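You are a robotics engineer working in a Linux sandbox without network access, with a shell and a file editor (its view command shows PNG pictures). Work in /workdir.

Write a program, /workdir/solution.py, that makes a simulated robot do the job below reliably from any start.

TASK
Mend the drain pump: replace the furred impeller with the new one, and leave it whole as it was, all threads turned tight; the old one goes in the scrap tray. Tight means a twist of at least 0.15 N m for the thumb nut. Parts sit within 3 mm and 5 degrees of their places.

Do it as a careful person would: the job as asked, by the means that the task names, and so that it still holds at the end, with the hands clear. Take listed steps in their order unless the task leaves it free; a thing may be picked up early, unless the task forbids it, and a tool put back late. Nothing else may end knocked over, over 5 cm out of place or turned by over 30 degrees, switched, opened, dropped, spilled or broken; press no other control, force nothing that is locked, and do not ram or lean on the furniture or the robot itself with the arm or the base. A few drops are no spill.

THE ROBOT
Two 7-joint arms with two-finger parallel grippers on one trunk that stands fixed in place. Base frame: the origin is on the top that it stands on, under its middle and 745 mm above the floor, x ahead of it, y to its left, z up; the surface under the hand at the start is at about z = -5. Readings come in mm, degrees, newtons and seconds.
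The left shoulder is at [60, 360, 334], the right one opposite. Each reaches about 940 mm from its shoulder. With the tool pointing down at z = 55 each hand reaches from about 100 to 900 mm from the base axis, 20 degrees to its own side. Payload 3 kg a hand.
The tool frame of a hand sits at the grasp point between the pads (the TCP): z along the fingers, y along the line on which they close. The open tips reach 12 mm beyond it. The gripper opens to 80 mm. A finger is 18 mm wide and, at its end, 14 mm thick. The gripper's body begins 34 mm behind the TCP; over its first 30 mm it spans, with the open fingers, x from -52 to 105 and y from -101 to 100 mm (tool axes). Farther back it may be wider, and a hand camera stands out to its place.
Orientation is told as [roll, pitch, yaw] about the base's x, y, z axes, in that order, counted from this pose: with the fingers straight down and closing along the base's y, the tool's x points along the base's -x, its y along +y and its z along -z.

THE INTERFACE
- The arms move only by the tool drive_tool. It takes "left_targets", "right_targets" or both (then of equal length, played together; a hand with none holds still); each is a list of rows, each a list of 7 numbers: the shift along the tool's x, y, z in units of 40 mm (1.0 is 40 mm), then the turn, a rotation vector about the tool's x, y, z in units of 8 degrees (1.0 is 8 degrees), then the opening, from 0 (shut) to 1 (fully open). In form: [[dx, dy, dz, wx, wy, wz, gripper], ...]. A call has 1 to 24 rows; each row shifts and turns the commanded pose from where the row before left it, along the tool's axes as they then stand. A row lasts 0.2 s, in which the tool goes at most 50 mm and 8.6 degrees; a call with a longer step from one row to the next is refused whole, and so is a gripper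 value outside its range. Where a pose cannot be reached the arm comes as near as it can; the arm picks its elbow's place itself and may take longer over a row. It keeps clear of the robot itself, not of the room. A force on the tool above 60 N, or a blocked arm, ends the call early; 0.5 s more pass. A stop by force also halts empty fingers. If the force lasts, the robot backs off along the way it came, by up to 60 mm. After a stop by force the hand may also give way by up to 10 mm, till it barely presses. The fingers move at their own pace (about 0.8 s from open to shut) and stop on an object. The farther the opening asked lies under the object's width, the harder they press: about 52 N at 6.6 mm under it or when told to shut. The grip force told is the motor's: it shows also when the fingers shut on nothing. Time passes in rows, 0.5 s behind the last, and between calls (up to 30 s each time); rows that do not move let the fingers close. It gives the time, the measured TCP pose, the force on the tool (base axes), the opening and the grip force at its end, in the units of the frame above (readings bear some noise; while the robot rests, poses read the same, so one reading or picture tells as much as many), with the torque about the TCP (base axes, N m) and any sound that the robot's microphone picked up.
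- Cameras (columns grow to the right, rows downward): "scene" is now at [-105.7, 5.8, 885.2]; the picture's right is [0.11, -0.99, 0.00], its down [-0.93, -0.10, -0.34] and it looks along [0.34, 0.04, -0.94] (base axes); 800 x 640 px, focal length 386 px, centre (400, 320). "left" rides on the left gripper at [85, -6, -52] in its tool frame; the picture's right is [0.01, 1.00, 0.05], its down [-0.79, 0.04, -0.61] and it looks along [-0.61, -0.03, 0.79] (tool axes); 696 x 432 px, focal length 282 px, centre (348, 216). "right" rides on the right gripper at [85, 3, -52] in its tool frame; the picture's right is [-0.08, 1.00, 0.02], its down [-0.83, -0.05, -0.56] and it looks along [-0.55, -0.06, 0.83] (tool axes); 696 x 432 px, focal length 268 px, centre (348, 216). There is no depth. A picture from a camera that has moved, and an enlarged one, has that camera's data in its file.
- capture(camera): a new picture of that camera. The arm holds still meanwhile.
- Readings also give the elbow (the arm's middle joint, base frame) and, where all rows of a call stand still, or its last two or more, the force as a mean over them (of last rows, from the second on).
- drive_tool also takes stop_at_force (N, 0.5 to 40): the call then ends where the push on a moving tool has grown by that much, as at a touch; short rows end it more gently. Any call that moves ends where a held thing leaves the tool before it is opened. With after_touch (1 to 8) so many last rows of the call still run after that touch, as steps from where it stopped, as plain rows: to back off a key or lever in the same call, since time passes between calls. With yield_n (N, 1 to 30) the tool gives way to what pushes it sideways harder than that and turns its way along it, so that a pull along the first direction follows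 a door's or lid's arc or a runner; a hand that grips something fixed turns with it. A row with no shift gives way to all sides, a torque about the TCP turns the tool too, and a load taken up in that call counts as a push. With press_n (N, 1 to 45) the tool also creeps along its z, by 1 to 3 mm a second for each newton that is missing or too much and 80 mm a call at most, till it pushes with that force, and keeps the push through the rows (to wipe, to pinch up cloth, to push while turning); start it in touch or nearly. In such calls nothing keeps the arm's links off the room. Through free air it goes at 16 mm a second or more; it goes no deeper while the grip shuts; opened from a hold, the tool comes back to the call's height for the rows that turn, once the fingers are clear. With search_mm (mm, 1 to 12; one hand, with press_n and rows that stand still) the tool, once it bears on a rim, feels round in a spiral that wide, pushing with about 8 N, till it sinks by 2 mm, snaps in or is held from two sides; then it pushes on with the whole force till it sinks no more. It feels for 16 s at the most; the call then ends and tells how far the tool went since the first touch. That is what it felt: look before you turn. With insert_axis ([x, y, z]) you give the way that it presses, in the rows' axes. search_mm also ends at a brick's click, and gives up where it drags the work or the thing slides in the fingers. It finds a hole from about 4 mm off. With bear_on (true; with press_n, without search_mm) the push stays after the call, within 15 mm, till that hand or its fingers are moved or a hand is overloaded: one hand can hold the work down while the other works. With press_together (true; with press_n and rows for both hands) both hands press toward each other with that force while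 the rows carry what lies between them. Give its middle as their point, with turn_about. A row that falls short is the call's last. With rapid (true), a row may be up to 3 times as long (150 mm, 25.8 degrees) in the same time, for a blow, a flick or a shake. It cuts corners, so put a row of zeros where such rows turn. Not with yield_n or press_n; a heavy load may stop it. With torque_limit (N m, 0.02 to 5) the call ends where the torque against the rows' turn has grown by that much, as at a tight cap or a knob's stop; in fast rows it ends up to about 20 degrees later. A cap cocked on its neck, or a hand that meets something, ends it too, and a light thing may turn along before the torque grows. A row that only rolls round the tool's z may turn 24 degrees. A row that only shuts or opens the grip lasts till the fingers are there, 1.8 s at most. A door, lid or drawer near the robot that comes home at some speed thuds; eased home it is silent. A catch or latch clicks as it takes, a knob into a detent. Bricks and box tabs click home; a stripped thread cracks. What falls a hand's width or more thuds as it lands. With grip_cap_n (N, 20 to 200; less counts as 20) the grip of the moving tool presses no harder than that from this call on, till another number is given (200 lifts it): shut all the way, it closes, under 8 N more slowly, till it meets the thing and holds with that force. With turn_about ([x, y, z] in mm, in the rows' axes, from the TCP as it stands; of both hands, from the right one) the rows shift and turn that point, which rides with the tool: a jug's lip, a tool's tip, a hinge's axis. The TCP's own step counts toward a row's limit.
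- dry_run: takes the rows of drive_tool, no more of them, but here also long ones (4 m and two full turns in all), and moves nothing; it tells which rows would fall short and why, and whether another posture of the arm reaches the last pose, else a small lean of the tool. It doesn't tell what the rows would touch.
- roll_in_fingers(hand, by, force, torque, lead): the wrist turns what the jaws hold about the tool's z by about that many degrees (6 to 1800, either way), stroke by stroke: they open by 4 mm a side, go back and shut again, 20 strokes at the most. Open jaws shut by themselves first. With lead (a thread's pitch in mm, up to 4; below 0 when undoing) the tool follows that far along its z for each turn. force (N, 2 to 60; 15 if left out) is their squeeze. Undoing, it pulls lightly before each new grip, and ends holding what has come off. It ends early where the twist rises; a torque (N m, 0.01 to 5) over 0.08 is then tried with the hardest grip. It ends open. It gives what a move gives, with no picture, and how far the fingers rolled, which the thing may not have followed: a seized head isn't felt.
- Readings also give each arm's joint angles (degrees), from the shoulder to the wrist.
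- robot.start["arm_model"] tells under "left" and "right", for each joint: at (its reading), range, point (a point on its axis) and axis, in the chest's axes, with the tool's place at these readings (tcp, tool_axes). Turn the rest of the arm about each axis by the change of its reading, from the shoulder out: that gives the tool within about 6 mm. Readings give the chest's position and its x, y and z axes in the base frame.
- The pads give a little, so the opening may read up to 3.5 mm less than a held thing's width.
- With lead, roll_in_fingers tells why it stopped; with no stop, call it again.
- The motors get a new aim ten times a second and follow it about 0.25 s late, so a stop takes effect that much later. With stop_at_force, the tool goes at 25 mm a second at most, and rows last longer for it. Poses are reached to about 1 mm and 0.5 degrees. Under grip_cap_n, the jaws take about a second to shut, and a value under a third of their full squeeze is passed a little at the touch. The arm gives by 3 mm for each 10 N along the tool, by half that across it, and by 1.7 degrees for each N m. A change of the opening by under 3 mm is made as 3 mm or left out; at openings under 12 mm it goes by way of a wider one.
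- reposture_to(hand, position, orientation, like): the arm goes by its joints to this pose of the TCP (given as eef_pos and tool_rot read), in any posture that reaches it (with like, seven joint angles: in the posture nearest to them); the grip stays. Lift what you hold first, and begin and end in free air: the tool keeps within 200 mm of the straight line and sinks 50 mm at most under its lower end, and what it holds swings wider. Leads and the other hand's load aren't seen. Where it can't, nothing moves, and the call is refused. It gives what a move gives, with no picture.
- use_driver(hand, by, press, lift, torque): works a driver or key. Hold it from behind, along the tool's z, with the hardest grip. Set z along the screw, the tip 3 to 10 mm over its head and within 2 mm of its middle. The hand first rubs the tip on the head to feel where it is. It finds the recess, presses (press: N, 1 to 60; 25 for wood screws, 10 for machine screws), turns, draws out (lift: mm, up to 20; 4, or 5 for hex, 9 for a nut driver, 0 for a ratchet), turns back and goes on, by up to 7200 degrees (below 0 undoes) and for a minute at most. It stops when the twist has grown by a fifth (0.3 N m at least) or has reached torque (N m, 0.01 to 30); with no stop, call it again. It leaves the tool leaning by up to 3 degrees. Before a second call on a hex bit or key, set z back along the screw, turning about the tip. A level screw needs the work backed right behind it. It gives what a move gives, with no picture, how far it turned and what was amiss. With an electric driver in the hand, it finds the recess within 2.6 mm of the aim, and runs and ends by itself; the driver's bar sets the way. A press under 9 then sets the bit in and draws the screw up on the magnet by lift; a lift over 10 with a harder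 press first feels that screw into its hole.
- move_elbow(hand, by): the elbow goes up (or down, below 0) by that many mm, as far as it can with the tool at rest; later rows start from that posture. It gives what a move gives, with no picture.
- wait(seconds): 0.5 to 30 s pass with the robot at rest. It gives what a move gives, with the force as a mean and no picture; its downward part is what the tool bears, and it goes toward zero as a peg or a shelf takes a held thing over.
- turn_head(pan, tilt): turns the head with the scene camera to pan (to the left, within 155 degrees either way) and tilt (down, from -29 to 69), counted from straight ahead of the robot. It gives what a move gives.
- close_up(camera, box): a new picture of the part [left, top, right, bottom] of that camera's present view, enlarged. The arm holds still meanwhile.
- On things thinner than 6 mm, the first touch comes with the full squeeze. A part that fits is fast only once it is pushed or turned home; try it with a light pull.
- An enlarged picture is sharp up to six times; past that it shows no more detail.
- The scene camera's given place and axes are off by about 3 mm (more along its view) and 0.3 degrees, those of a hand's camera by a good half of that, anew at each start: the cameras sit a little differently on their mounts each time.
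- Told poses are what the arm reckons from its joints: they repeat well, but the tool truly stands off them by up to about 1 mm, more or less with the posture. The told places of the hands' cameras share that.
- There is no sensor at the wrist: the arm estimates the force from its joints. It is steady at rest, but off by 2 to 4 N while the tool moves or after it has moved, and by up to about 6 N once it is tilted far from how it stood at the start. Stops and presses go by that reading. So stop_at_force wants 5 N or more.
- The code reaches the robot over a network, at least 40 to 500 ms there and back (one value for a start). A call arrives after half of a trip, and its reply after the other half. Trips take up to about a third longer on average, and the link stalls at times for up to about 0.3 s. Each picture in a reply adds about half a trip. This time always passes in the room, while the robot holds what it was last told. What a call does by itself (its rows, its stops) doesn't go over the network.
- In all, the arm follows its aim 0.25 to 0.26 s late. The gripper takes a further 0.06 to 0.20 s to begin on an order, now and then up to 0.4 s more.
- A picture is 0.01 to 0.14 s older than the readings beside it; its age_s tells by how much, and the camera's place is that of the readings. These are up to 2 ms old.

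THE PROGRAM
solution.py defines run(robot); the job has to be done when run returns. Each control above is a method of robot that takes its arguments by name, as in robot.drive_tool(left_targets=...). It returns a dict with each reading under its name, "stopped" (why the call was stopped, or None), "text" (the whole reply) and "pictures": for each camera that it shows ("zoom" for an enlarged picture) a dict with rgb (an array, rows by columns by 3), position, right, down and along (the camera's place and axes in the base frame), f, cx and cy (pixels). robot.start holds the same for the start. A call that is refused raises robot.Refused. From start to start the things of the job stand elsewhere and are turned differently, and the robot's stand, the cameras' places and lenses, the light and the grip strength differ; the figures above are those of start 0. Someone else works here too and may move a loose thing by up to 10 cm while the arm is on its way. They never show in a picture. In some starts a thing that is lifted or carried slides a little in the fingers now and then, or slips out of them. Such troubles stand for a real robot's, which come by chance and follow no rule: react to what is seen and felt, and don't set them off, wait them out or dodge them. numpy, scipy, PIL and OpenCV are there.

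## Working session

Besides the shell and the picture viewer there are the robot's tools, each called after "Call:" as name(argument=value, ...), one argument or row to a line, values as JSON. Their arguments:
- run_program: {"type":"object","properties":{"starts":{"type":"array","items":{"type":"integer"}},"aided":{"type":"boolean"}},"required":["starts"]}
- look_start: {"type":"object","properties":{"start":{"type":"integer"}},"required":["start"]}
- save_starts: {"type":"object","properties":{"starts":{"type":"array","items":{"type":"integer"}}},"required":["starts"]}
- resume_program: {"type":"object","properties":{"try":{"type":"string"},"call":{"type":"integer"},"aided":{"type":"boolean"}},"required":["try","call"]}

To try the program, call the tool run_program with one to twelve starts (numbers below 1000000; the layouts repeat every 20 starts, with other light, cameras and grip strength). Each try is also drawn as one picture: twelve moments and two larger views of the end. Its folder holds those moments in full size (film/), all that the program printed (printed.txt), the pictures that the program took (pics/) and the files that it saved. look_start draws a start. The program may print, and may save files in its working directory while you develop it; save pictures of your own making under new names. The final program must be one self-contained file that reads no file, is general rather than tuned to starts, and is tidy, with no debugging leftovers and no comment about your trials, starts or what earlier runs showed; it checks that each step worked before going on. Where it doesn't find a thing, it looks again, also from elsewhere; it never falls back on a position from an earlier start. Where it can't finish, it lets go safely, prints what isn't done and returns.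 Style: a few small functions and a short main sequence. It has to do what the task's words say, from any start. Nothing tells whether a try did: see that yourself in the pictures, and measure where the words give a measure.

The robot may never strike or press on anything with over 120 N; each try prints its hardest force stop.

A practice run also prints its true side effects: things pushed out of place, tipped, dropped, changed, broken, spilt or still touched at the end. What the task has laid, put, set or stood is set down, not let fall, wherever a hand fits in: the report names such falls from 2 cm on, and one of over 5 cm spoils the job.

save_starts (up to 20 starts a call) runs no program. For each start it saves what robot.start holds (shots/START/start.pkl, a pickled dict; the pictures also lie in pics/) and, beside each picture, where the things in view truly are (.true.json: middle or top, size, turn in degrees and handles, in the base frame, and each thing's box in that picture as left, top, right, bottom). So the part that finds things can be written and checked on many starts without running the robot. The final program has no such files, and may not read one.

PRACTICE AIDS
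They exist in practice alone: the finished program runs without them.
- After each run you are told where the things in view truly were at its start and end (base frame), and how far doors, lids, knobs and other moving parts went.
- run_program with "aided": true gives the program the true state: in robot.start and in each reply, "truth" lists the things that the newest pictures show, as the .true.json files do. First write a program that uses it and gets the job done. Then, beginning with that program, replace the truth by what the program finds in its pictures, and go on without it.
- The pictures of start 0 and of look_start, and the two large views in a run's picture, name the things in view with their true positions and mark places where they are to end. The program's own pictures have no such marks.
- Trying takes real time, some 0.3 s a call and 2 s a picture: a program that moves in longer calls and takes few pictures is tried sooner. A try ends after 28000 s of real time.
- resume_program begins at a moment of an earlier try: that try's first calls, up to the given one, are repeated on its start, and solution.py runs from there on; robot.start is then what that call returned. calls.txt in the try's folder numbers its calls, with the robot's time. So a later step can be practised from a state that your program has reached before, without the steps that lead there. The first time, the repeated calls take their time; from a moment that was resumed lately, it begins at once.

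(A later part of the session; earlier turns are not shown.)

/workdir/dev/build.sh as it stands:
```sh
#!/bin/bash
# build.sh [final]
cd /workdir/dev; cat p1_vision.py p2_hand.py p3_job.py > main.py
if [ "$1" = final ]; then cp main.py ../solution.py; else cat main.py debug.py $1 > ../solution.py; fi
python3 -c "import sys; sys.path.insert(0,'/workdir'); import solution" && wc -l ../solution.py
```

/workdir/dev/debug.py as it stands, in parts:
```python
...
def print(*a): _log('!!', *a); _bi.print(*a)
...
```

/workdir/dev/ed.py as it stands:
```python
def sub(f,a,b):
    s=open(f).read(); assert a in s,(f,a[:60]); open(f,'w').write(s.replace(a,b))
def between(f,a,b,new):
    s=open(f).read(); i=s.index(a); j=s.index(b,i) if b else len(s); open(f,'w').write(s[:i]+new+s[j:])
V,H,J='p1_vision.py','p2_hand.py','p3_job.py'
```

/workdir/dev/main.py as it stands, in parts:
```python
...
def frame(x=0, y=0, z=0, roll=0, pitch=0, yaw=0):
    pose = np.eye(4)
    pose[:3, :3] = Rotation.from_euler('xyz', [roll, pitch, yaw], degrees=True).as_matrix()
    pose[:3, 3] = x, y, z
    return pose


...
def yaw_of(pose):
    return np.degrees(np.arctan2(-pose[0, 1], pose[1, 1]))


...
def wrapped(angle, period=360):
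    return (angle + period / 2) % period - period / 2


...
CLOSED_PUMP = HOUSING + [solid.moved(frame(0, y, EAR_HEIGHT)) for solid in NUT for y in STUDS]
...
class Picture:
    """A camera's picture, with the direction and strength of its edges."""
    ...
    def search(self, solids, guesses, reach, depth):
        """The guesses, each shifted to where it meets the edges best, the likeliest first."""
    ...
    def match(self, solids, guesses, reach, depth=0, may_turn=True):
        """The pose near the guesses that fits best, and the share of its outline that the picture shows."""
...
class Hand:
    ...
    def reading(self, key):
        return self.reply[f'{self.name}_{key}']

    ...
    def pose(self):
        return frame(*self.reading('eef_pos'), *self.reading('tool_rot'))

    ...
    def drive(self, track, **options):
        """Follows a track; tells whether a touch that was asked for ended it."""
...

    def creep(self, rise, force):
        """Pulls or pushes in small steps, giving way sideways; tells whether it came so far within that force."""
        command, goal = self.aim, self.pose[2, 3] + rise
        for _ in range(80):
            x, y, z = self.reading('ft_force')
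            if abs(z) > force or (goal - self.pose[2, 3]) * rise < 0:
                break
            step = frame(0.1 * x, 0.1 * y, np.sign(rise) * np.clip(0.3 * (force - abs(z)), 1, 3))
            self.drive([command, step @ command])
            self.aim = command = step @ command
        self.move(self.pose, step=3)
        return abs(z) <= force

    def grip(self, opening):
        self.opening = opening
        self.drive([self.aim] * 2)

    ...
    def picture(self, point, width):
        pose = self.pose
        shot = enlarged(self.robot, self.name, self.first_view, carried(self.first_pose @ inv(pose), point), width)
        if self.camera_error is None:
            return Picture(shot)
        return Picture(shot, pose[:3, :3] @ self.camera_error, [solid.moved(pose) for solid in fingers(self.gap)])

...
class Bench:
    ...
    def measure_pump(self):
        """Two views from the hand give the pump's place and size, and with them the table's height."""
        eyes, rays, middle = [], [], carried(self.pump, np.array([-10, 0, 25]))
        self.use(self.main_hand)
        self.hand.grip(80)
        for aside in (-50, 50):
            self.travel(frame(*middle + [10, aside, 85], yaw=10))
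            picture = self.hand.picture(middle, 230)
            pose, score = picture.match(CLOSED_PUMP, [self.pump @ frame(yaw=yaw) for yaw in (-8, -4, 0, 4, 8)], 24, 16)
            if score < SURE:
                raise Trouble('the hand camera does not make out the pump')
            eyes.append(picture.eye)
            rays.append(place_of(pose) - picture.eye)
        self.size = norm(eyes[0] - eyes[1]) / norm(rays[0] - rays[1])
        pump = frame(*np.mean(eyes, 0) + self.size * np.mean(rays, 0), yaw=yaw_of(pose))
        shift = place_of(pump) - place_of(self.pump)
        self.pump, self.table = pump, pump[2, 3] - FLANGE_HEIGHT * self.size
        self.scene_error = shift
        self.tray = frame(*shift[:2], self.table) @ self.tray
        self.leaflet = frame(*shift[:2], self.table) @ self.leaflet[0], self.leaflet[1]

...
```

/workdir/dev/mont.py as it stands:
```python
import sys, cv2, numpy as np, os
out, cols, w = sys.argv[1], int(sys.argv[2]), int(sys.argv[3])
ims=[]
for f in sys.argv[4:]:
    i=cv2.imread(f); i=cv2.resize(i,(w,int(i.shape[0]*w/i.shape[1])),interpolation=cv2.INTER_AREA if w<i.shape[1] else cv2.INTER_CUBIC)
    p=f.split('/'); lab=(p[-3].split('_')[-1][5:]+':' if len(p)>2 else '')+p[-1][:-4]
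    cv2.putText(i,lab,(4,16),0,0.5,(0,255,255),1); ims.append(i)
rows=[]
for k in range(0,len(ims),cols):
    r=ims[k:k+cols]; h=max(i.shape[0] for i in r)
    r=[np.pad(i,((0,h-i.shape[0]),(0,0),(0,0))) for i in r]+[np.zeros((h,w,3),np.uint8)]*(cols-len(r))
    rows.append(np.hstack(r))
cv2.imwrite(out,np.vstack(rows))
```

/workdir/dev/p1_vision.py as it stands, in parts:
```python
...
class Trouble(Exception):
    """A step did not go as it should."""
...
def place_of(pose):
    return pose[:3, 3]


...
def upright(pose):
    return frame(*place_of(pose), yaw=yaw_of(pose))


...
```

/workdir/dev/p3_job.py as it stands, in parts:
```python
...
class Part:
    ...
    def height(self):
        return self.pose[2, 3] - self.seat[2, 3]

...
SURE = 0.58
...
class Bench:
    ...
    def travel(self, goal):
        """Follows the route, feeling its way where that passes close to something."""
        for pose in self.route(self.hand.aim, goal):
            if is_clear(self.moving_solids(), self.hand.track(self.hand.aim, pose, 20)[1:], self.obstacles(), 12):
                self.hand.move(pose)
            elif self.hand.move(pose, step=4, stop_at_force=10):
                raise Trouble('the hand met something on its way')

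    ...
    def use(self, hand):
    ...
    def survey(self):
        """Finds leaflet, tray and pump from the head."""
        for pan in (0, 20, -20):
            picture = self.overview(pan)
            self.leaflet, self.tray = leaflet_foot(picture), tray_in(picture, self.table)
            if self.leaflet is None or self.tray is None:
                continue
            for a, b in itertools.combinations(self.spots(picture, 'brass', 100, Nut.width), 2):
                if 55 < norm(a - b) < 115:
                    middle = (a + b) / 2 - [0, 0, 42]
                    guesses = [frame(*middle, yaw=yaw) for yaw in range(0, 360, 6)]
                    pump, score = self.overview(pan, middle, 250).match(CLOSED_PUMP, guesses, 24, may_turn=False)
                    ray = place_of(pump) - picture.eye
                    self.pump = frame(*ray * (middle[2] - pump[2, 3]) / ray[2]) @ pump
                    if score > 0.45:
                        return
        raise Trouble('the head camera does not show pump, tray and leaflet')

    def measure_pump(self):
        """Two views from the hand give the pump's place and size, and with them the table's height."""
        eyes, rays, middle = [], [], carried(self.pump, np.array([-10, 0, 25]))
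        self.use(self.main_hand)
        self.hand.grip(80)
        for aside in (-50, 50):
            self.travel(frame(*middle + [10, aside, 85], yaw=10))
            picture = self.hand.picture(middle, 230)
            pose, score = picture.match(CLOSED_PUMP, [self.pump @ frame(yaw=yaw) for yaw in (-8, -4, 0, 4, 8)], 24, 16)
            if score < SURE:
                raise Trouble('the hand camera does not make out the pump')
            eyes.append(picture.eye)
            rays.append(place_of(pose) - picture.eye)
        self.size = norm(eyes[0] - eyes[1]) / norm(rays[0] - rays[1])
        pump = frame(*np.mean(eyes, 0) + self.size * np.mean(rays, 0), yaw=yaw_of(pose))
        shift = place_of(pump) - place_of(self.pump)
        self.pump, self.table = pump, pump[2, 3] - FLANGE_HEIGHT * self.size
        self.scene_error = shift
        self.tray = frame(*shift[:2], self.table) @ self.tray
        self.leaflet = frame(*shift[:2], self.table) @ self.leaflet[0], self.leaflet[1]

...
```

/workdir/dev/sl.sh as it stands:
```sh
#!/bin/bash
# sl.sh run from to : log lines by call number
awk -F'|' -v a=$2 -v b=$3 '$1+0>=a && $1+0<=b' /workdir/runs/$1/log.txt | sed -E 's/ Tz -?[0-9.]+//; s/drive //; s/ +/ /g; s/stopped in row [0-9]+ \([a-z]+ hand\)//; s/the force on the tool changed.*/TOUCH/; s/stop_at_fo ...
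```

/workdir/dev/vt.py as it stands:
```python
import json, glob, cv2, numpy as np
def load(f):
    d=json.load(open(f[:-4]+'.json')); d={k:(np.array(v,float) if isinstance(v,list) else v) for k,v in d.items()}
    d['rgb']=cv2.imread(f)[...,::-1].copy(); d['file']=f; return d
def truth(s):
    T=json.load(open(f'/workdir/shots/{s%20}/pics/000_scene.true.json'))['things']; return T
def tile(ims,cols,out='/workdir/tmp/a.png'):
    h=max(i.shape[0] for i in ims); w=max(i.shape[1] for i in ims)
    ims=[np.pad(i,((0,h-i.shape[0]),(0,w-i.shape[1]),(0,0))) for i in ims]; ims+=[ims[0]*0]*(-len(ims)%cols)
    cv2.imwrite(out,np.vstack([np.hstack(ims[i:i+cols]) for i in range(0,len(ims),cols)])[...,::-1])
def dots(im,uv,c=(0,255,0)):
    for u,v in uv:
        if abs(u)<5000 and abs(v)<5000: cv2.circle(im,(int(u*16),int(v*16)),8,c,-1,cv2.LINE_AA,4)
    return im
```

```bash
cd /workdir/dev; cat > /tmp/e.py <<'E'
from ed import *
between(H,"    def creep(self","    def grip(self",'''    def nudge(self, rise):
        """A small step up or down that gives way sideways; tells the upward force after it."""
        x, y, _ = self.reading('ft_force')
        self.drive([self.aim, frame(0.1 * x, 0.1 * y, np.clip(rise, -3, 3)) @ self.aim])
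        self.aim = self.pose
        return self.reading('ft_force')[2]

    def creep(self, rise, limit):
        """Pulls or pushes step by step, then eases off; tells whether it came so far within the force limit."""
        goal, force = self.pose[2, 3] + rise, 0
        for _ in range(80):
            if abs(force) < limit and (goal - self.pose[2, 3]) * rise > 0:
                force = self.nudge(np.sign(rise) * max(1, 0.3 * (limit - abs(force))))
        came_through = abs(force) < limit
        for _ in range(8):
            if force * np.sign(rise) < -6:
                force = self.nudge(0.3 * force)
        return came_through

''')
sub(J,'''            pose, score = picture.match(CLOSED_PUMP, [self.pump @ frame(yaw=yaw) for yaw in (-8, -4, 0, 4, 8)], 24, 16)
''','''            pose, score = picture.match(CLOSED_PUMP, [self.pump @ frame(yaw=yaw) for yaw in range(0, 360, 4)], 24, 16)
''')
E
PYTHONPATH=. python3 /tmp/e.py; ./build.sh
cat > t7.py <<'E'
import sys,glob,re
from vt import *
from main import *
from multiprocessing import Pool
def one(d):
    L=[l for l in open(d+'/log.txt') if re.search(r' m[134] 18 ',l)]
    z=sorted(glob.glob(d+'/pics/*_zoom.png'))
    out=[]
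    for l,f in zip(L,[z[1],z[3],z[4]]):
        m=re.search(r'\[([^\]]*)\]y([-\d.]+)t',l); pose=frame(*map(float,m[1].split()),yaw=wrapped(float(m[2]),180))
        P=Picture(load(f))
        r=[P.match(CLOSED_PUMP,[pose@frame(yaw=t+y) for y in (-4,0,4)],24,16)[1] for t in (0,180)]
        a=P.match(CLOSED_PUMP,[pose@frame(yaw=y+2) for y in range(0,360,4)],24,16)
        out.append(f'{r[0]:.2f}/{r[1]:.2f} all y{yaw_of(a[0]):.0f}')
    return d.split('/')[-1],out
cv2.setNumThreads(1)
with Pool(4) as p:
    for r in p.map(one,sorted(glob.glob('/workdir/runs/02[78]_start*'))): print(*r)
E
nproc; time python3 t7.py
```

```text
1126 ../solution.py
2
027_start0 ['0.85/0.78 all y-2', '0.81/0.74 all y-2', '0.81/0.75 all y-2']
027_start1 ['0.83/0.77 all y-7', '0.81/0.75 all y-7', '0.80/0.75 all y-7']
027_start12 ['0.82/0.74 all y-0', '0.78/0.73 all y-0', '0.82/0.76 all y-0']
027_start4 ['0.84/0.78 all y6', '0.80/0.74 all y6', '0.81/0.76 all y6']
028_start0 ['0.84/0.76 all y-2', '0.81/0.75 all y-2', '0.83/0.76 all y-2']
028_start10 ['0.83/0.77 all y6', '0.78/0.74 all y5', '0.81/0.74 all y5']
028_start11 ['0.83/0.76 all y-7', '0.81/0.75 all y-7', '0.80/0.73 all y-7']
028_start14 ['0.84/0.78 all y1', '0.79/0.72 all y1', '0.77/0.70 all y1']
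028_start15 ['0.83/0.75 all y-6', '0.77/0.71 all y-6', '0.79/0.73 all y-6']
028_start2 ['0.84/0.78 all y3', '0.79/0.72 all y3', '0.77/0.73 all y3']
028_start3 ['0.80/0.76 all y-2', '0.00/0.00 all y5', '0.79/0.72 all y-1']
028_start5 ['0.80/0.73 all y-6', '0.73/0.67 all y-6', '0.77/0.69 all y-6']
028_start6 ['0.81/0.75 all y4', '0.78/0.72 all y4', '0.78/0.72 all y4']
028_start7 ['0.84/0.76 all y0', '0.76/0.69 all y0', '0.75/0.67 all y0']
028_start8 ['0.82/0.75 all y7', '0.80/0.73 all y7', '0.83/0.76 all y7']
028_start9 ['0.87/0.79 all y-1', '0.80/0.74 all y-1', '0.81/0.75 all y-1']
real	4m35.291s
user	8m41.766s
sys	0m22.924s
```

```bash
cd /workdir/dev; cat > /tmp/e.py <<'E'
from ed import *
sub(J,'''.match(CLOSED_PUMP, guesses, 24, may_turn=False)
                    ray = place_of(pump) - picture.eye
                    self.pump = frame(*ray * (middle[2] - pump[2, 3]) / ray[2]) @ pump
''','''.match(CLOSED_PUMP, guesses, 24, 24)
                    ray = place_of(pump) - picture.eye
                    self.pump = frame(*ray * (middle[2] - pump[2, 3]) / ray[2]) @ upright(pump)
''')
between(J,"    def measure_pump(self)","        shift = place_of(pump)",'''    def measure_pump(self):
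        """Two views from the hand give the pump's place and size, and with them the table's height."""
        eyes, rays, poses = [], [], [self.pump]
        middle = place_of(self.pump) + [-10, 0, 25]
        self.use(self.main_hand)
        self.hand.grip(80)
        for aside in (-50, 50):
            self.travel(frame(*middle + [10, aside, 85], yaw=10))
            picture = self.hand.picture(middle, 230)
            pose, score = picture.match(CLOSED_PUMP, [self.pump @ frame(yaw=yaw) for yaw in range(0, 360, 4)], 24, 16)
            if score < SURE:
                raise Trouble('the hand camera does not make out the pump')
            eyes.append(picture.eye)
            rays.append(place_of(pose) - picture.eye)
            poses.append(pose)
        self.size = norm(eyes[0] - eyes[1]) / norm(rays[0] - rays[1])
        is_outvoted = (inv(pose) @ sum(poses))[0, 0] < 0
        pump = frame(*np.mean(eyes, 0) + self.size * np.mean(rays, 0), yaw=yaw_of(pose) + 180 * is_outvoted)
''')
E
PYTHONPATH=. python3 /tmp/e.py; ./build.sh
```

```text
1129 ../solution.py
```

Call:
run_program(
  starts=[13,16,17,18,19,20,21,22,23,24,25,27],
  aided=true,
)

```text
start 13: the program ran to its end; ended at 1272 s after 470 calls; force stops 0; side effects: none; picture: runs/029_start13/film.png
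truly, at the start (base frame, mm): new impeller middle [155.0, -171.0, 3.0], turned -130.0 degrees; pump housing middle [177.0, 26.0, 85.0], turned -84.0 degrees; thumb nut middle [186.0, 77.0, 97.0], turned -169.0 degrees; thumb nut middle [196.0, -21.0, 96.0], turned -84.0 degrees; scrap tray top [293.0, -180.0, -3.0], turned -103.0 degrees; leaflet middle [510.0, 57.0, 123.0], turned -90.0 degrees; scrap tray middle [293.0, -180.0, 6.0], turned -103.0 degrees
truly, at the end (base frame, mm): pump housing middle [177.0, 26.0, 84.0], turned -84.0 degrees; thumb nut middle [186.0, 77.0, 96.0], turned 111.0 degrees; thumb nut middle [196.0, -21.0, 96.0], turned 167.0 degrees; furred impeller middle [294.0, -180.0, 7.0], turned -102.0 degrees; scrap tray top [293.0, -180.0, -3.0], turned -103.0 degrees

start 16: the program ran to its end; ended at 1312 s after 478 calls; force stops 0; side effects: none; picture: runs/029_start16/film.png
truly, at the start (base frame, mm): new impeller middle [208.0, -44.0, 2.0], turned 92.0 degrees; pump housing middle [276.0, 81.0, 79.0], turned -93.0 degrees; thumb nut middle [293.0, 128.0, 90.0], turned 1.0 degrees; thumb nut middle [287.0, 33.0, 90.0], turned 18.0 degrees; scrap tray top [320.0, -155.0, -4.0], turned 128.0 degrees; leaflet middle [578.0, 53.0, 133.0], turned -91.0 degrees; scrap tray middle [320.0, -155.0, 4.0], turned 128.0 degrees
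truly, at the end (base frame, mm): pump housing middle [276.0, 81.0, 79.0], turned -93.0 degrees; thumb nut middle [293.0, 128.0, 90.0], turned -179.0 degrees; thumb nut middle [287.0, 33.0, 90.0], turned 6.0 degrees; furred impeller middle [318.0, -158.0, 6.0], turned -109.0 degrees; scrap tray top [320.0, -155.0, -4.0], turned 128.0 degrees

start 17: the program ran to its end; ended at 1462 s after 482 calls; force stops 0; side effects: none; picture: runs/029_start17/film.png
truly, at the start (base frame, mm): new impeller middle [150.0, 2.0, 3.0], turned 23.0 degrees; pump housing middle [191.0, 166.0, 79.0], turned -89.0 degrees; thumb nut middle [203.0, 212.0, 91.0], turned -126.0 degrees; thumb nut middle [205.0, 120.0, 90.0], turned -153.0 degrees; scrap tray top [260.0, -49.0, -3.0], turned 26.0 degrees; leaflet middle [489.0, 84.0, 119.0], turned -89.0 degrees
truly, at the end (base frame, mm): pump housing middle [191.0, 166.0, 79.0], turned -89.0 degrees; thumb nut middle [203.0, 212.0, 89.0], turned 100.0 degrees; thumb nut middle [205.0, 120.0, 89.0], turned 86.0 degrees; furred impeller middle [259.0, -50.0, 7.0], turned -94.0 degrees; scrap tray top [260.0, -49.0, -3.0], turned 26.0 degrees

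start 18: the program ran to its end; ended at 1230 s after 432 calls; force stops 0; side effects: none; picture: runs/029_start18/film.png
truly, at the start (base frame, mm): new impeller middle [288.0, -66.0, 3.0], turned 20.0 degrees; pump housing middle [317.0, 138.0, 79.0], turned -86.0 degrees; thumb nut middle [327.0, 186.0, 90.0], turned -60.0 degrees; thumb nut middle [333.0, 93.0, 90.0], turned -86.0 degrees; scrap tray top [388.0, -82.0, -3.0], turned 110.0 degrees; leaflet middle [571.0, 232.0, 134.0], turned -71.0 degrees
truly, at the end (base frame, mm): pump housing middle [317.0, 138.0, 79.0], turned -86.0 degrees; thumb nut middle [327.0, 186.0, 90.0], turned 84.0 degrees; thumb nut middle [333.0, 93.0, 90.0], turned 84.0 degrees; furred impeller middle [387.0, -83.0, 7.0], turned -100.0 degrees; scrap tray top [389.0, -82.0, -3.0], turned 110.0 degrees; leaflet middle [571.0, 232.0, 134.0], turned -71.0 degrees

start 19: the program ran to its end; ended at 1250 s after 472 calls; force stops 0; side effects: none; picture: runs/029_start19/film.png
truly, at the start (base frame, mm): new impeller middle [152.0, -76.0, 3.0], turned -101.0 degrees; pump housing middle [231.0, 77.0, 80.0], turned -97.0 degrees; thumb nut middle [249.0, 122.0, 92.0], turned -148.0 degrees; thumb nut middle [238.0, 29.0, 90.0], turned -97.0 degrees; scrap tray top [282.0, -162.0, -3.0], turned -50.0 degrees; leaflet middle [503.0, 118.0, 123.0], turned -77.0 degrees; scrap tray middle [282.0, -162.0, 6.0], turned -50.0 degrees
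truly, at the end (base frame, mm): pump housing middle [231.0, 77.0, 80.0], turned -97.0 degrees; thumb nut middle [249.0, 122.0, 91.0], turned 99.0 degrees; thumb nut middle [238.0, 29.0, 91.0], turned 139.0 degrees; furred impeller middle [274.0, -164.0, 7.0], turned -110.0 degrees; scrap tray top [282.0, -162.0, -3.0], turned -50.0 degrees; leaflet middle [503.0, 118.0, 123.0], turned -77.0 degrees

start 20: the program ran to its end; ended at 1266 s after 443 calls; force stops 0; side effects: none; picture: runs/029_start20/film.png
truly, at the start (base frame, mm): new impeller middle [101.0, -19.0, 5.0], turned -101.0 degrees; pump housing middle [276.0, 16.0, 81.0], turned -92.0 degrees; thumb nut middle [291.0, 62.0, 91.0], turned -92.0 degrees; thumb nut middle [287.0, -31.0, 92.0], turned 112.0 degrees; scrap tray top [336.0, -116.0, -1.0], turned -8.0 degrees; leaflet middle [536.0, -71.0, 126.0], turned -88.0 degrees
truly, at the end (base frame, mm): pump housing middle [276.0, 16.0, 81.0], turned -92.0 degrees; thumb nut middle [291.0, 62.0, 91.0], turned -172.0 degrees; thumb nut middle [287.0, -31.0, 91.0], turned 161.0 degrees; furred impeller middle [336.0, -116.0, 9.0], turned -67.0 degrees; scrap tray top [336.0, -116.0, -1.0], turned -8.0 degrees

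start 21: the program ran to its end; ended at 1280 s after 477 calls; force stops 0; side effects: none; picture: runs/029_start21/film.png
truly, at the start (base frame, mm): new impeller middle [280.0, -134.0, 2.0], turned 69.0 degrees; pump housing middle [293.0, -24.0, 79.0], turned -97.0 degrees; thumb nut middle [312.0, 22.0, 90.0], turned -97.0 degrees; thumb nut middle [301.0, -73.0, 91.0], turned 28.0 degrees; scrap tray top [286.0, -319.0, -4.0], turned 28.0 degrees; leaflet middle [590.0, 10.0, 134.0], turned -101.0 degrees; scrap tray middle [286.0, -319.0, 4.0], turned 28.0 degrees
truly, at the end (base frame, mm): pump housing middle [292.0, -24.0, 79.0], turned -97.0 degrees; thumb nut middle [312.0, 22.0, 90.0], turned 98.0 degrees; thumb nut middle [301.0, -73.0, 90.0], turned 144.0 degrees; furred impeller middle [286.0, -317.0, 6.0], turned -92.0 degrees; scrap tray top [286.0, -319.0, -4.0], turned 28.0 degrees

start 22: the program ran to its end; ended at 1043 s after 539 calls; force stops 0; side effects: none; picture: runs/029_start22/film.png
truly, at the start (base frame, mm): new impeller middle [424.0, -51.0, 3.0], turned -148.0 degrees; pump housing middle [323.0, 47.0, 80.0], turned -87.0 degrees; thumb nut middle [334.0, 96.0, 92.0], turned -148.0 degrees; thumb nut middle [339.0, 1.0, 91.0], turned -87.0 degrees; scrap tray top [389.0, -142.0, -3.0], turned -41.0 degrees; leaflet middle [581.0, -50.0, 127.0], turned -86.0 degrees; scrap tray middle [389.0, -142.0, 5.0], turned -41.0 degrees
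truly, at the end (base frame, mm): 
lay_aside: stopped in row 4 (right hand): the held thing left the tool
lay_aside: stopped in row 8 (right hand): the held thing left the tool
lay_aside: the thumb nut is not where it should be
fit_impeller: no hand has room to grip the new impeller
fit_impeller: no hand has room to grip the new impeller
fit_impeller: no hand has room to grip the new impeller
fit_impeller: no hand has room to grip the new impeller
fit_impeller: no hand has room to grip the new impeller
fit_impeller: no hand has room to grip the new impeller
Not done: fit_impeller, new impeller.
Not done: fit_housing, housing.
Not done: fit_nut, thumb nut.
Not done: fit_nut, thumb nut.

start 23: the program ran to its end; ended at 1091 s after 499 calls; force stops 0; side effects: none; picture: runs/029_start23/film.png
truly, at the start (base frame, mm): new impeller middle [241.0, -131.0, 0.0], turned -58.0 degrees; pump housing middle [236.0, 42.0, 79.0], turned -92.0 degrees; thumb nut middle [251.0, 90.0, 91.0], turned -73.0 degrees; thumb nut middle [248.0, -7.0, 91.0], turned -118.0 degrees; scrap tray top [114.0, -139.0, -6.0], turned 143.0 degrees; leaflet middle [523.0, 51.0, 117.0], turned -88.0 degrees
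truly, at the end (base frame, mm): new impeller middle [241.0, -131.0, 0.0], turned -58.0 degrees; pump housing middle [57.0, 82.0, 31.0], turned -76.0 degrees; thumb nut middle [310.0, 269.0, -3.0], turned 146.0 degrees; thumb nut middle [311.0, 209.0, -3.0], turned -103.0 degrees; furred impeller middle [249.0, 42.0, 67.0], turned -92.0 degrees; scrap tray top [114.0, -139.0, -6.0], turned 143.0 degrees
lay_aside: stopped in row 4 (right hand): the held thing left the tool
lay_aside: stopped in row 17 (right hand): the held thing left the tool
lay_aside: the hand cannot set the housing down there
lay_aside: the hand cannot set the housing down there
lay_aside: the hand cannot set the housing down there
lay_aside: the hand cannot set the housing down there
lay_aside: the hand cannot set the housing down there
lay_aside: the hand cannot set the housing down there
Not done: lay_aside, housing.
Not done: scrap, furred impeller.
Not done: fit_impeller, new impeller.
Not done: fit_housing, housing.
Not done: fit_nut, thumb nut.
Not done: fit_nut, thumb nut.

start 24: the program ran to its end; ended at 1155 s after 441 calls; force stops 0; side effects: none; picture: runs/029_start24/film.png
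truly, at the start (base frame, mm): new impeller middle [225.0, 28.0, 8.0], turned -161.0 degrees; pump housing middle [294.0, 103.0, 84.0], turned -84.0 degrees; thumb nut middle [302.0, 151.0, 95.0], turned -58.0 degrees; thumb nut middle [312.0, 58.0, 95.0], turned -84.0 degrees; scrap tray top [229.0, -129.0, 2.0], turned -76.0 degrees; leaflet middle [563.0, 170.0, 134.0], turned -98.0 degrees; scrap tray middle [229.0, -129.0, 11.0], turned -76.0 degrees
truly, at the end (base frame, mm): pump housing middle [294.0, 103.0, 84.0], turned -84.0 degrees; thumb nut middle [302.0, 151.0, 95.0], turned 74.0 degrees; thumb nut middle [312.0, 58.0, 95.0], turned -158.0 degrees; furred impeller middle [230.0, -128.0, 12.0], turned -107.0 degrees; scrap tray top [229.0, -130.0, 2.0], turned -76.0 degrees; leaflet middle [563.0, 170.0, 134.0], turned -98.0 degrees

start 25: the program ran to its end; ended at 1357 s after 478 calls; force stops 0; side effects: none; picture: runs/029_start25/film.png
truly, at the start (base frame, mm): new impeller middle [314.0, -238.0, 9.0], turned -142.0 degrees; pump housing middle [317.0, -33.0, 86.0], turned -96.0 degrees; thumb nut middle [335.0, 13.0, 98.0], turned 146.0 degrees; thumb nut middle [326.0, -81.0, 97.0], turned -96.0 degrees; scrap tray top [219.0, -250.0, 3.0], turned 85.0 degrees; leaflet middle [525.0, -153.0, 135.0], turned -106.0 degrees; scrap tray middle [219.0, -250.0, 11.0], turned 85.0 degrees
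truly, at the end (base frame, mm): pump housing middle [317.0, -33.0, 86.0], turned -96.0 degrees; thumb nut middle [335.0, 13.0, 97.0], turned 136.0 degrees; thumb nut middle [326.0, -81.0, 97.0], turned -157.0 degrees; furred impeller middle [221.0, -247.0, 13.0], turned -125.0 degrees; scrap tray top [219.0, -250.0, 3.0], turned 85.0 degrees; leaflet middle [525.0, -153.0, 135.0], turned -106.0 degrees

start 27: the program ran to its end; ended at 1236 s after 446 calls; force stops 0; side effects: none; picture: runs/029_start27/film.png
truly, at the start (base frame, mm): new impeller middle [80.0, -139.0, 1.0], turned 11.0 degrees; pump housing middle [225.0, 21.0, 81.0], turned -90.0 degrees; thumb nut middle [239.0, 71.0, 93.0], turned -108.0 degrees; thumb nut middle [239.0, -28.0, 94.0], turned -143.0 degrees; scrap tray top [342.0, -145.0, -5.0], turned 116.0 degrees; leaflet middle [546.0, -32.0, 123.0], turned -98.0 degrees; scrap tray middle [342.0, -145.0, 3.0], turned 116.0 degrees
truly, at the end (base frame, mm): pump housing middle [225.0, 22.0, 81.0], turned -90.0 degrees; thumb nut middle [239.0, 71.0, 93.0], turned 178.0 degrees; thumb nut middle [239.0, -28.0, 93.0], turned 157.0 degrees; furred impeller middle [341.0, -145.0, 5.0], turned -123.0 degrees; scrap tray top [342.0, -145.0, -5.0], turned 116.0 degrees
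```

```bash
cd /workdir; grep "==\|!!" runs/029_start22/log.txt | cut -c1-70 | head -14; n=$(grep '!!' runs/029_start22/log.txt | head -1| cut -d'|' -f1); dev/sl.sh 029_start22 $((n-4)) 330 | grep -E " m[0-9]|\*|==|!!" | grep -v "'saf': 10" | cut -c1-135 | head -40
```

```text
0|0 == get_to_know k=1.0000 table=0.0 real=0
22|48 == spot_spare new impeller seat [336.7 48.3 57.2]y3.3t0.0 k=0.99
29|66 == lay_aside thumb nut seat [339.5 0.6 84.0]y3.3t0.0 k=0.9946 ta
55|273 !! lay_aside: stopped in row 4 (right hand): the held thing lef
91|483 !! lay_aside: stopped in row 8 (right hand): the held thing lef
161|557 !! lay_aside: the thumb nut is not where it should be
326|647 == lay_aside thumb nut seat [334.0 96.0 84.0]y3.3t0.0 k=0.9946
366|844 == lay_aside housing seat [336.7 48.3 54.6]y3.3t0.0 k=0.9946 t
409|892 == scrap furred impeller seat [336.7 48.3 57.2]y3.3t0.0 k=0.99
451|937 == fit_impeller new impeller seat [336.7 48.3 57.2]y3.3t0.0 k=
475|972 !! fit_impeller: no hand has room to grip the new impeller
486|982 !! fit_impeller: no hand has room to grip the new impeller
498|996 !! fit_impeller: no hand has room to grip the new impeller
509|1007 !! fit_impeller: no hand has room to grip the new impeller
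51|270 * roll_ r {'by': -1800} [338.7 0.8 109.0] [0.4 0.0 -81.2] F[-1 0 0] gap 20.6 it has come off its thread and is still held -540.0
52|270 m10 thumb n 0.59 [339.2 -0.6 93.3]y2.8t0.9 d[0.0 -0.8 5.3] TRUE thumb n[339 1 101]t0
55|273 * r [339.6 0.9 126.2] [0.5 0.1 -81.2] F[-3 1 0] gap 0.0 : the held thing left the tool 
55|273 !! lay_aside: : the held thing left the tool
67|294 m11 thumb n 0.75 [339.5 1.1 88.8]y18.1t0.2 d[0.1 0.5 4.8] TRUE thumb n[339 1 96]t0
68|294 m12 thumb n 0.73 [339.6 1.2 88.7]y10.2t0.3 d[0.0 0.1 -0.1] TRUE thumb n[339 1 96]t0
72|304 m13 thumb n 0.76 [338.4 1.1 88.5]y0.1t0.1 d[-1.2 -0.1 -0.2] TRUE thumb n[339 1 96]t0
75|307 m14 thumb n 0.77 [338.2 1.0 88.6]y-0.6t0.3 d[-0.2 -0.1 0.1] TRUE thumb n[339 1 96]t0
77|382 * roll_ r {'by': -1800} [338.8 0.3 106.1] [0.1 1.0 -115.6] F[-2 0 0] gap 32.8 -980.0
78|382 m15 thumb n 0.78 [338.6 0.3 88.7]y-0.7t0.3 d[0.4 -0.7 0.0] TRUE thumb n[339 1 96]t0
80|456 * roll_ r {'by': -1800} [339.0 1.3 108.4] [0.3 0.2 -77.0] F[-1 -0 1] gap 33.4 -940.0
81|456 m16 thumb n 0.74 [339.1 0.3 88.8]y-0.8t0.4 d[0.4 -0.0 0.2] TRUE thumb n[339 1 96]t0
83|475 * roll_ r {'by': -1800} [339.2 1.7 109.0] [-0.1 -0.1 -77.0] F[-2 1 -0] gap 20.6 it has come off its thread and is still held -18
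84|475 m17 thumb n 0.59 [339.6 -0.9 94.2]y-0.0t0.2 d[0.5 -1.1 5.4] TRUE thumb n[340 0 101]t0
88|479 m18 thumb n(held) 0.67 [339.6 -0.7 112.6]y5.8t0.2 d[0.1 0.1 0.2] TRUE thumb n[339 0 120]t0
91|483 * r [293.6 37.3 147.1] [-0.2 -0.2 -136.2] F[1 -0 1] gap 0.0 : the held thing left the tool heard: thud
91|483 !! lay_aside: : the held thing left the tool
102|502 m19 thumb n 0.48 [356.1 6.4 99.1]y146.2t89.6 d[16.7 5.8 15.1] TRUE pump ho[323 48 80]t0
114|526 m20 10 0.99 [327.3 -0.5 432.4]y-49.8t0.2 d[-2.9 -0.5 2.3] TRUE thumb n[334 96 92]t0
130|536 m21 thumb n 0.78 [174.2 -267.8 -11.6]y11.9t4.2 d[0.5 -2.8 -3.2] TRUE thumb n[174 -268 -1]t180
131|536 m22 thumb n 0.77 [174.2 -267.9 -11.8]y19.2t4.1 d[0.1 -0.1 -0.2] TRUE thumb n[174 -268 -1]t180
161|557 m23 thumb n 0.51 [173.9 -267.8 -10.9]y-0.4t0.1 d[-0.3 0.0 0.9] TRUE thumb n[174 -268 -1]t180
161|557 !! lay_aside: the thumb nut is not where it should be
191|576 m24 thumb n 0.78 [174.4 -267.6 -11.8]y9.5t4.1 d[0.2 0.2 -0.1] TRUE thumb n[174 -268 -1]t180
299|608 m25 thumb n 0.81 [174.8 -267.3 -12.6]y-2.2t3.4 d[0.4 0.3 -0.8] TRUE thumb n[174 -268 -1]t180
302|611 m26 thumb n 0.69 [175.0 -268.2 -11.2]y-0.3t4.7 d[0.3 -0.9 1.4] TRUE thumb n[174 -268 -1]t180
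305|614 m27 thumb n(held) 0.63 [182.1 -268.9 -4.0]y0.0t4.0 d[-0.9 1.5 0.3] TRUE thumb n[182 -269 6]t180
310|624 * l {'saf': 7} [219.3 -31.8 8.3] [-0.1 44.1 -90.0] F[0 -1 2] gap 20.6 : TOUCH
311|624 m28 thumb n(held) 0.67 [220.0 -30.2 -10.8]y-71.1t6.7 d[0.7 -1.2 0.0] TRUE thumb n[219 -30 -1]t180
326|647 m29 thumb n 0.71 [219.4 -28.6 -12.2]y-65.8t0.5 d[-0.6 1.6 -1.4]
326|647 == lay_aside thumb nut seat [334.0 96.0 84.0]y3.3t0.0 k=0.9946 table=-8.4 real=943
```

View /workdir/runs/029_start22/film.png

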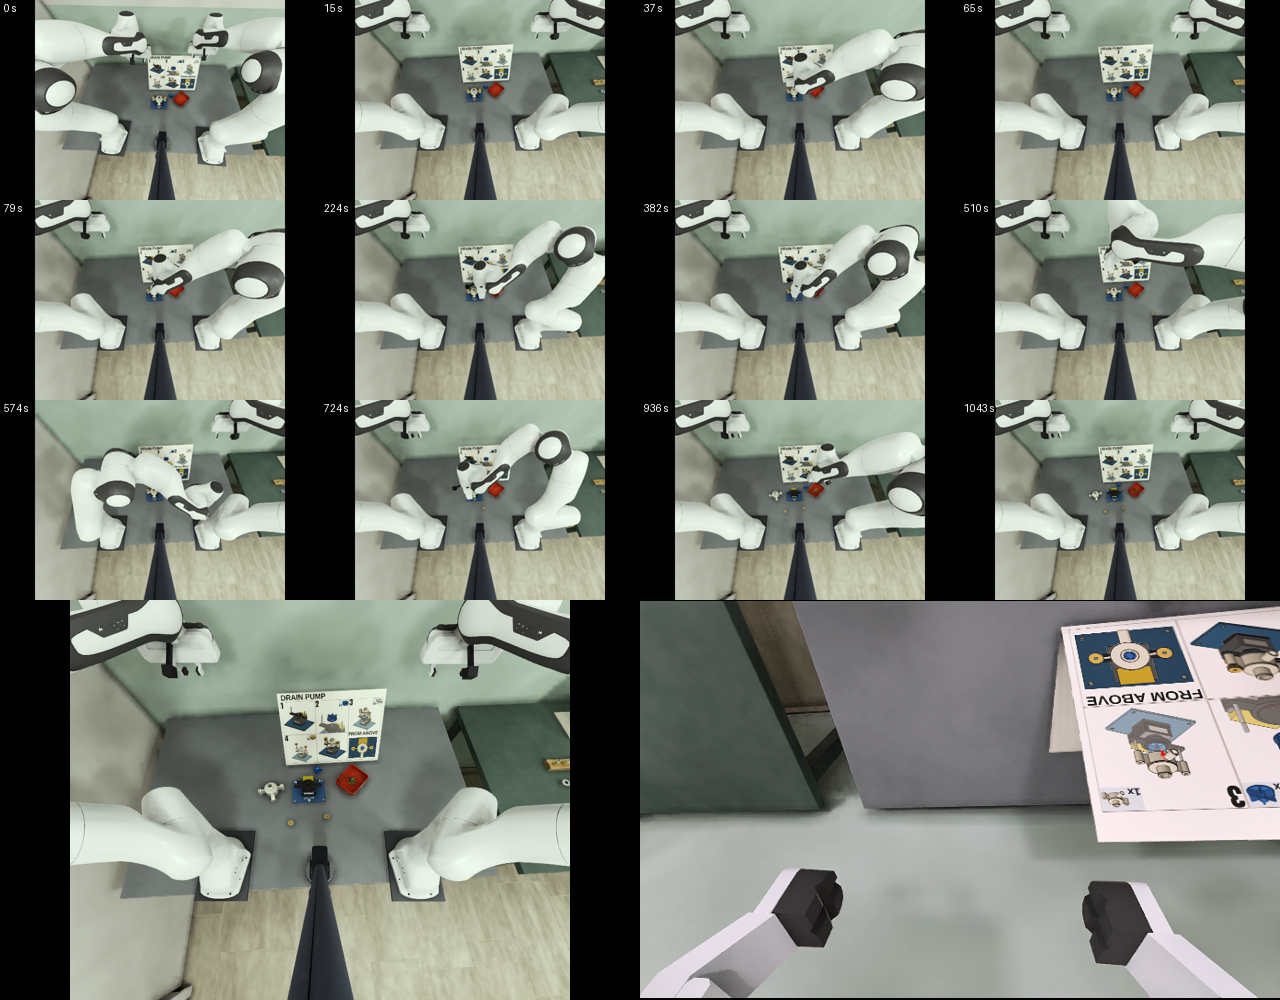

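```bash
cd /workdir; dev/sl.sh 029_start22 451 476 | grep -E " m[0-9]|\*|!!|dry" | cut -c1-170; n=$(grep '!!' runs/029_start23/log.txt | head -1| cut -d'|' -f1); dev/sl.sh 029_start23 $((n-1)) 300 | grep -E " m[0-9]|\*|==|!!" | grep -v "'saf': 10" | cut -c1-135 | head -32; ls runs/029_start22/m0[45]*.jpg | tr '\n' ' '
```

```text
455|940 m51 new imp 0.06 [407.9 -54.0 -14.9]y29.8t0.6 d[-12.6 -4.7 -6.5]
469|962 m52 new imp 0.85 [446.1 12.1 -8.7]y3.3t0.5 d[5.0 1.7 -0.3]
470|962 m53 new imp 0.85 [446.1 12.1 -8.7]y3.3t0.4 d[0.1 -0.1 0.1]
475|972 m54 new imp 0.84 [446.3 12.0 -9.0]y3.3t0.7 d[0.1 -0.1 -0.3]
475|972 !! fit_impeller: no hand has room to grip the new impeller
52|196 * r [247.1 -6.9 125.2] [0.7 0.3 -61.0] F[0 1 0] gap 0.0 : the held thing left the tool 
52|196 !! lay_aside: : the held thing left the tool
64|217 m10 thumb n 0.69 [248.0 -5.0 85.5]y12.4t3.4 d[-0.4 1.6 4.1] TRUE thumb n[248 -7 94]t0
65|217 m11 thumb n 0.67 [248.1 -4.9 85.3]y20.4t3.9 d[0.1 0.1 -0.1] TRUE thumb n[248 -7 94]t0
69|227 m12 thumb n 0.80 [246.1 -7.1 85.6]y-0.8t0.3 d[-2.0 -2.2 0.3] TRUE thumb n[248 -7 94]t0
72|231 m13 thumb n 0.75 [246.2 -7.3 86.1]y-0.6t0.2 d[0.1 -0.2 0.5] TRUE thumb n[248 -7 94]t0
74|306 * roll_ r {'by': -1800} [247.1 -7.8 102.1] [-0.1 -0.4 -110.9] F[0 0 2] gap 33.0 -970.0
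75|306 m14 thumb n 0.62 [247.3 -8.1 86.1]y-0.5t0.1 d[1.1 -0.8 -0.0] TRUE thumb n[248 -7 94]t0
77|381 * roll_ r {'by': -1800} [247.6 -6.1 103.2] [-0.1 0.2 -100.9] F[-0 -3 2] gap 33.4 -910.0
78|381 m15 thumb n 0.69 [247.5 -7.8 86.3]y-0.2t0.3 d[0.2 0.4 0.2] TRUE thumb n[248 -7 94]t0
80|440 * roll_ r {'by': -1800} [247.2 -7.3 108.6] [0.7 -0.2 -59.8] F[0 -2 2] gap 20.9 it has come off its thread and is still held -760
81|440 m16 thumb n 0.66 [247.9 -7.5 91.6]y-0.4t0.3 d[0.4 0.3 5.3] TRUE thumb n[247 -6 99]t0
85|443 m17 thumb n(held) 0.76 [248.1 -7.9 109.9]y5.9t0.3 d[0.2 0.1 -0.1] TRUE thumb n[247 -7 117]t0
91|457 * r {'saf': 7} [310.6 209.5 5.5] [0.0 0.0 60.2] F[1 -1 2] gap 20.6 : TOUCH
92|457 m18 thumb n(held) 0.76 [310.2 209.7 -11.2]y126.0t0.4 d[-0.2 -0.5 0.3] TRUE thumb n[311 209 -3]t0
98|463 m19 thumb n 0.81 [310.4 209.7 -12.1]y130.1t0.5 d[0.2 -0.0 -0.9] TRUE thumb n[311 209 -3]t0
98|463 == lay_aside thumb nut seat [251.4 90.6 81.3]y-1.8t0.0 k=1.0128 table=-12.8 real=662
103|467 m20 thumb n 0.73 [250.1 90.4 82.5]y8.4t0.7 d[-1.3 -0.1 1.2] TRUE thumb n[251 90 91]t0
107|470 m21 thumb n 0.71 [250.2 90.8 82.6]y-2.1t0.5 d[0.1 0.4 0.1] TRUE thumb n[251 90 91]t0
110|473 m22 thumb n 0.73 [250.0 90.7 83.0]y-2.1t0.5 d[-0.2 -0.2 0.4] TRUE thumb n[251 90 91]t0
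112|539 * roll_ r {'by': -1800} [250.2 89.6 102.5] [0.4 0.3 -56.5] F[-1 -1 1] gap 33.8 -950.0
113|539 m23 thumb n 0.71 [251.2 88.5 85.2]y-1.8t0.3 d[1.2 -2.1 2.2] TRUE thumb n[251 90 93]t0
115|585 * roll_ r {'by': -1800} [249.8 89.9 107.1] [0.4 0.0 -66.5] F[-0 -2 -0] gap 20.9 it has come off its thread and is still held -5
116|585 m24 thumb n 0.67 [250.7 89.1 91.2]y-2.2t0.5 d[-0.5 0.5 5.9] TRUE thumb n[250 90 98]t0
120|588 m25 thumb n(held) 0.74 [251.2 87.5 109.1]y3.5t0.4 d[0.5 -0.1 0.2] TRUE thumb n[251 89 117]t0
123|594 * r [249.7 154.6 143.4] [0.0 -0.2 165.9] F[1 -1 -0] gap 0.0 : the held thing left the tool heard: thud
123|594 !! lay_aside: : the held thing left the tool
140|621 m26 thumb n 0.78 [251.4 149.9 -12.9]y18.4t0.8 d[-2.8 0.3 -0.2] TRUE thumb n[251 149 -3]t0
141|621 m27 thumb n 0.83 [251.2 149.8 -12.8]y10.2t0.7 d[-0.2 -0.1 0.2] TRUE thumb n[251 149 -3]t0
146|632 m28 thumb n 0.63 [250.1 148.5 -12.6]y0.2t0.7 d[-1.1 -1.3 0.2] TRUE thumb n[251 149 -3]t0
149|635 m29 thumb n 0.68 [250.1 148.8 -11.8]y-0.2t0.4 d[0.0 0.3 0.8] TRUE thumb n[251 149 -3]t0
152|638 m30 thumb n(held) 0.75 [245.6 152.3 2.5]y5.5t0.2 d[-0.5 -0.6 -0.1] TRUE thumb n[247 152 11]t0
runs/029_start22/m040.jpg runs/029_start22/m041.jpg runs/029_start22/m042.jpg runs/029_start22/m043.jpg runs/029_start22/m044.jpg runs/029_start22/m045.jpg runs/029_start22/m046.jpg runs/029_start22/m047.jpg runs/029_start22/m048.jpg runs/029_start22/m049.jpg runs/029_start22/m050.jpg runs/029_start22/m051.jpg runs/029_start22/m052.jpg runs/029_start22/m053.jpg runs/029_start22/m054.jpg runs/029_start22/m055.jpg runs/029_start22/m056.jpg runs/029_start22/m057.jpg runs/029_start22/m058.jpg runs/029_start22/m059.jpg 
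```

```bash
cd /workdir; n=$(grep '!!' runs/029_start23/log.txt | sed -n 3p| cut -d'|' -f1); dev/sl.sh 029_start23 $((n-3)) $((n+3)) | cut -c1-150; dev/sl.sh 029_start23 $((n+4)) 600 | grep -E " m[0-9]|\*|==|!!" | grep -v "'saf': 10" | cut -c1-135 | tail -12; python3 dev/mont.py tmp/a.png 3 520 runs/029_start22/m0{21,23,26,28,53}.jpg runs/029_start23/m010.jpg
```

```text
192|682 r [249.0 42.3 135.1] [0.0 -0.4 58.3] F[0 -0 0] gap 25.0 
193|682 r [248.9 42.2 138.4] [0.1 -0.3 58.3] F[-2 -0 0] gap 25.0 
194|684 r [249.0 42.3 153.2] [0.1 -0.4 58.4] F[0 1 -1] gap 25.0 
195|684 m36 housing(held) 0.82 [248.4 42.5 109.1]y-1.7t0.2 d[-0.4 0.2 -0.0] TRUE pump ho[235 42 136]t0
195|684 !! lay_aside: the hand cannot set the housing down there
196|686 r [248.7 42.1 156.5] [0.1 -0.3 58.4] F[0 1 -0] gap 25.0 
197|688 r [249.0 42.1 159.0] [0.1 -0.3 58.3] F[-0 1 -1] gap 25.0 
198|688 r [248.8 42.0 162.6] [0.1 -0.4 58.3] F[-0 2 -1] gap 25.0 
471|1055 !! lay_aside: the hand cannot set the housing down there
489|1070 m70 housing(held) 0.75 [250.8 38.5 163.1]y-1.9t0.2 d[-0.0 -0.5 -0.5] TRUE pump ho[236 38 190]t0
490|1078 * r {'saf': 7} [251.3 37.6 147.5] [0.1 0.0 13.2] F[1 -1 2] gap 24.2 
491|1080 * r {'saf': 7} [251.9 38.2 137.6] [0.1 0.0 13.2] F[0 -2 1] gap 24.2 : TOUCH
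494|1082 !! Not done: lay_aside, housing.
494|1082 !! Not done: scrap, furred impeller.
494|1082 !! Not done: fit_impeller, new impeller.
494|1082 !! Not done: fit_housing, housing.
494|1082 !! Not done: fit_nut, thumb nut.
494|1082 !! Not done: fit_nut, thumb nut.
494|1082 == rest k=1.0128 table=-12.8 real=1648
499|1091 == END real=1656
```

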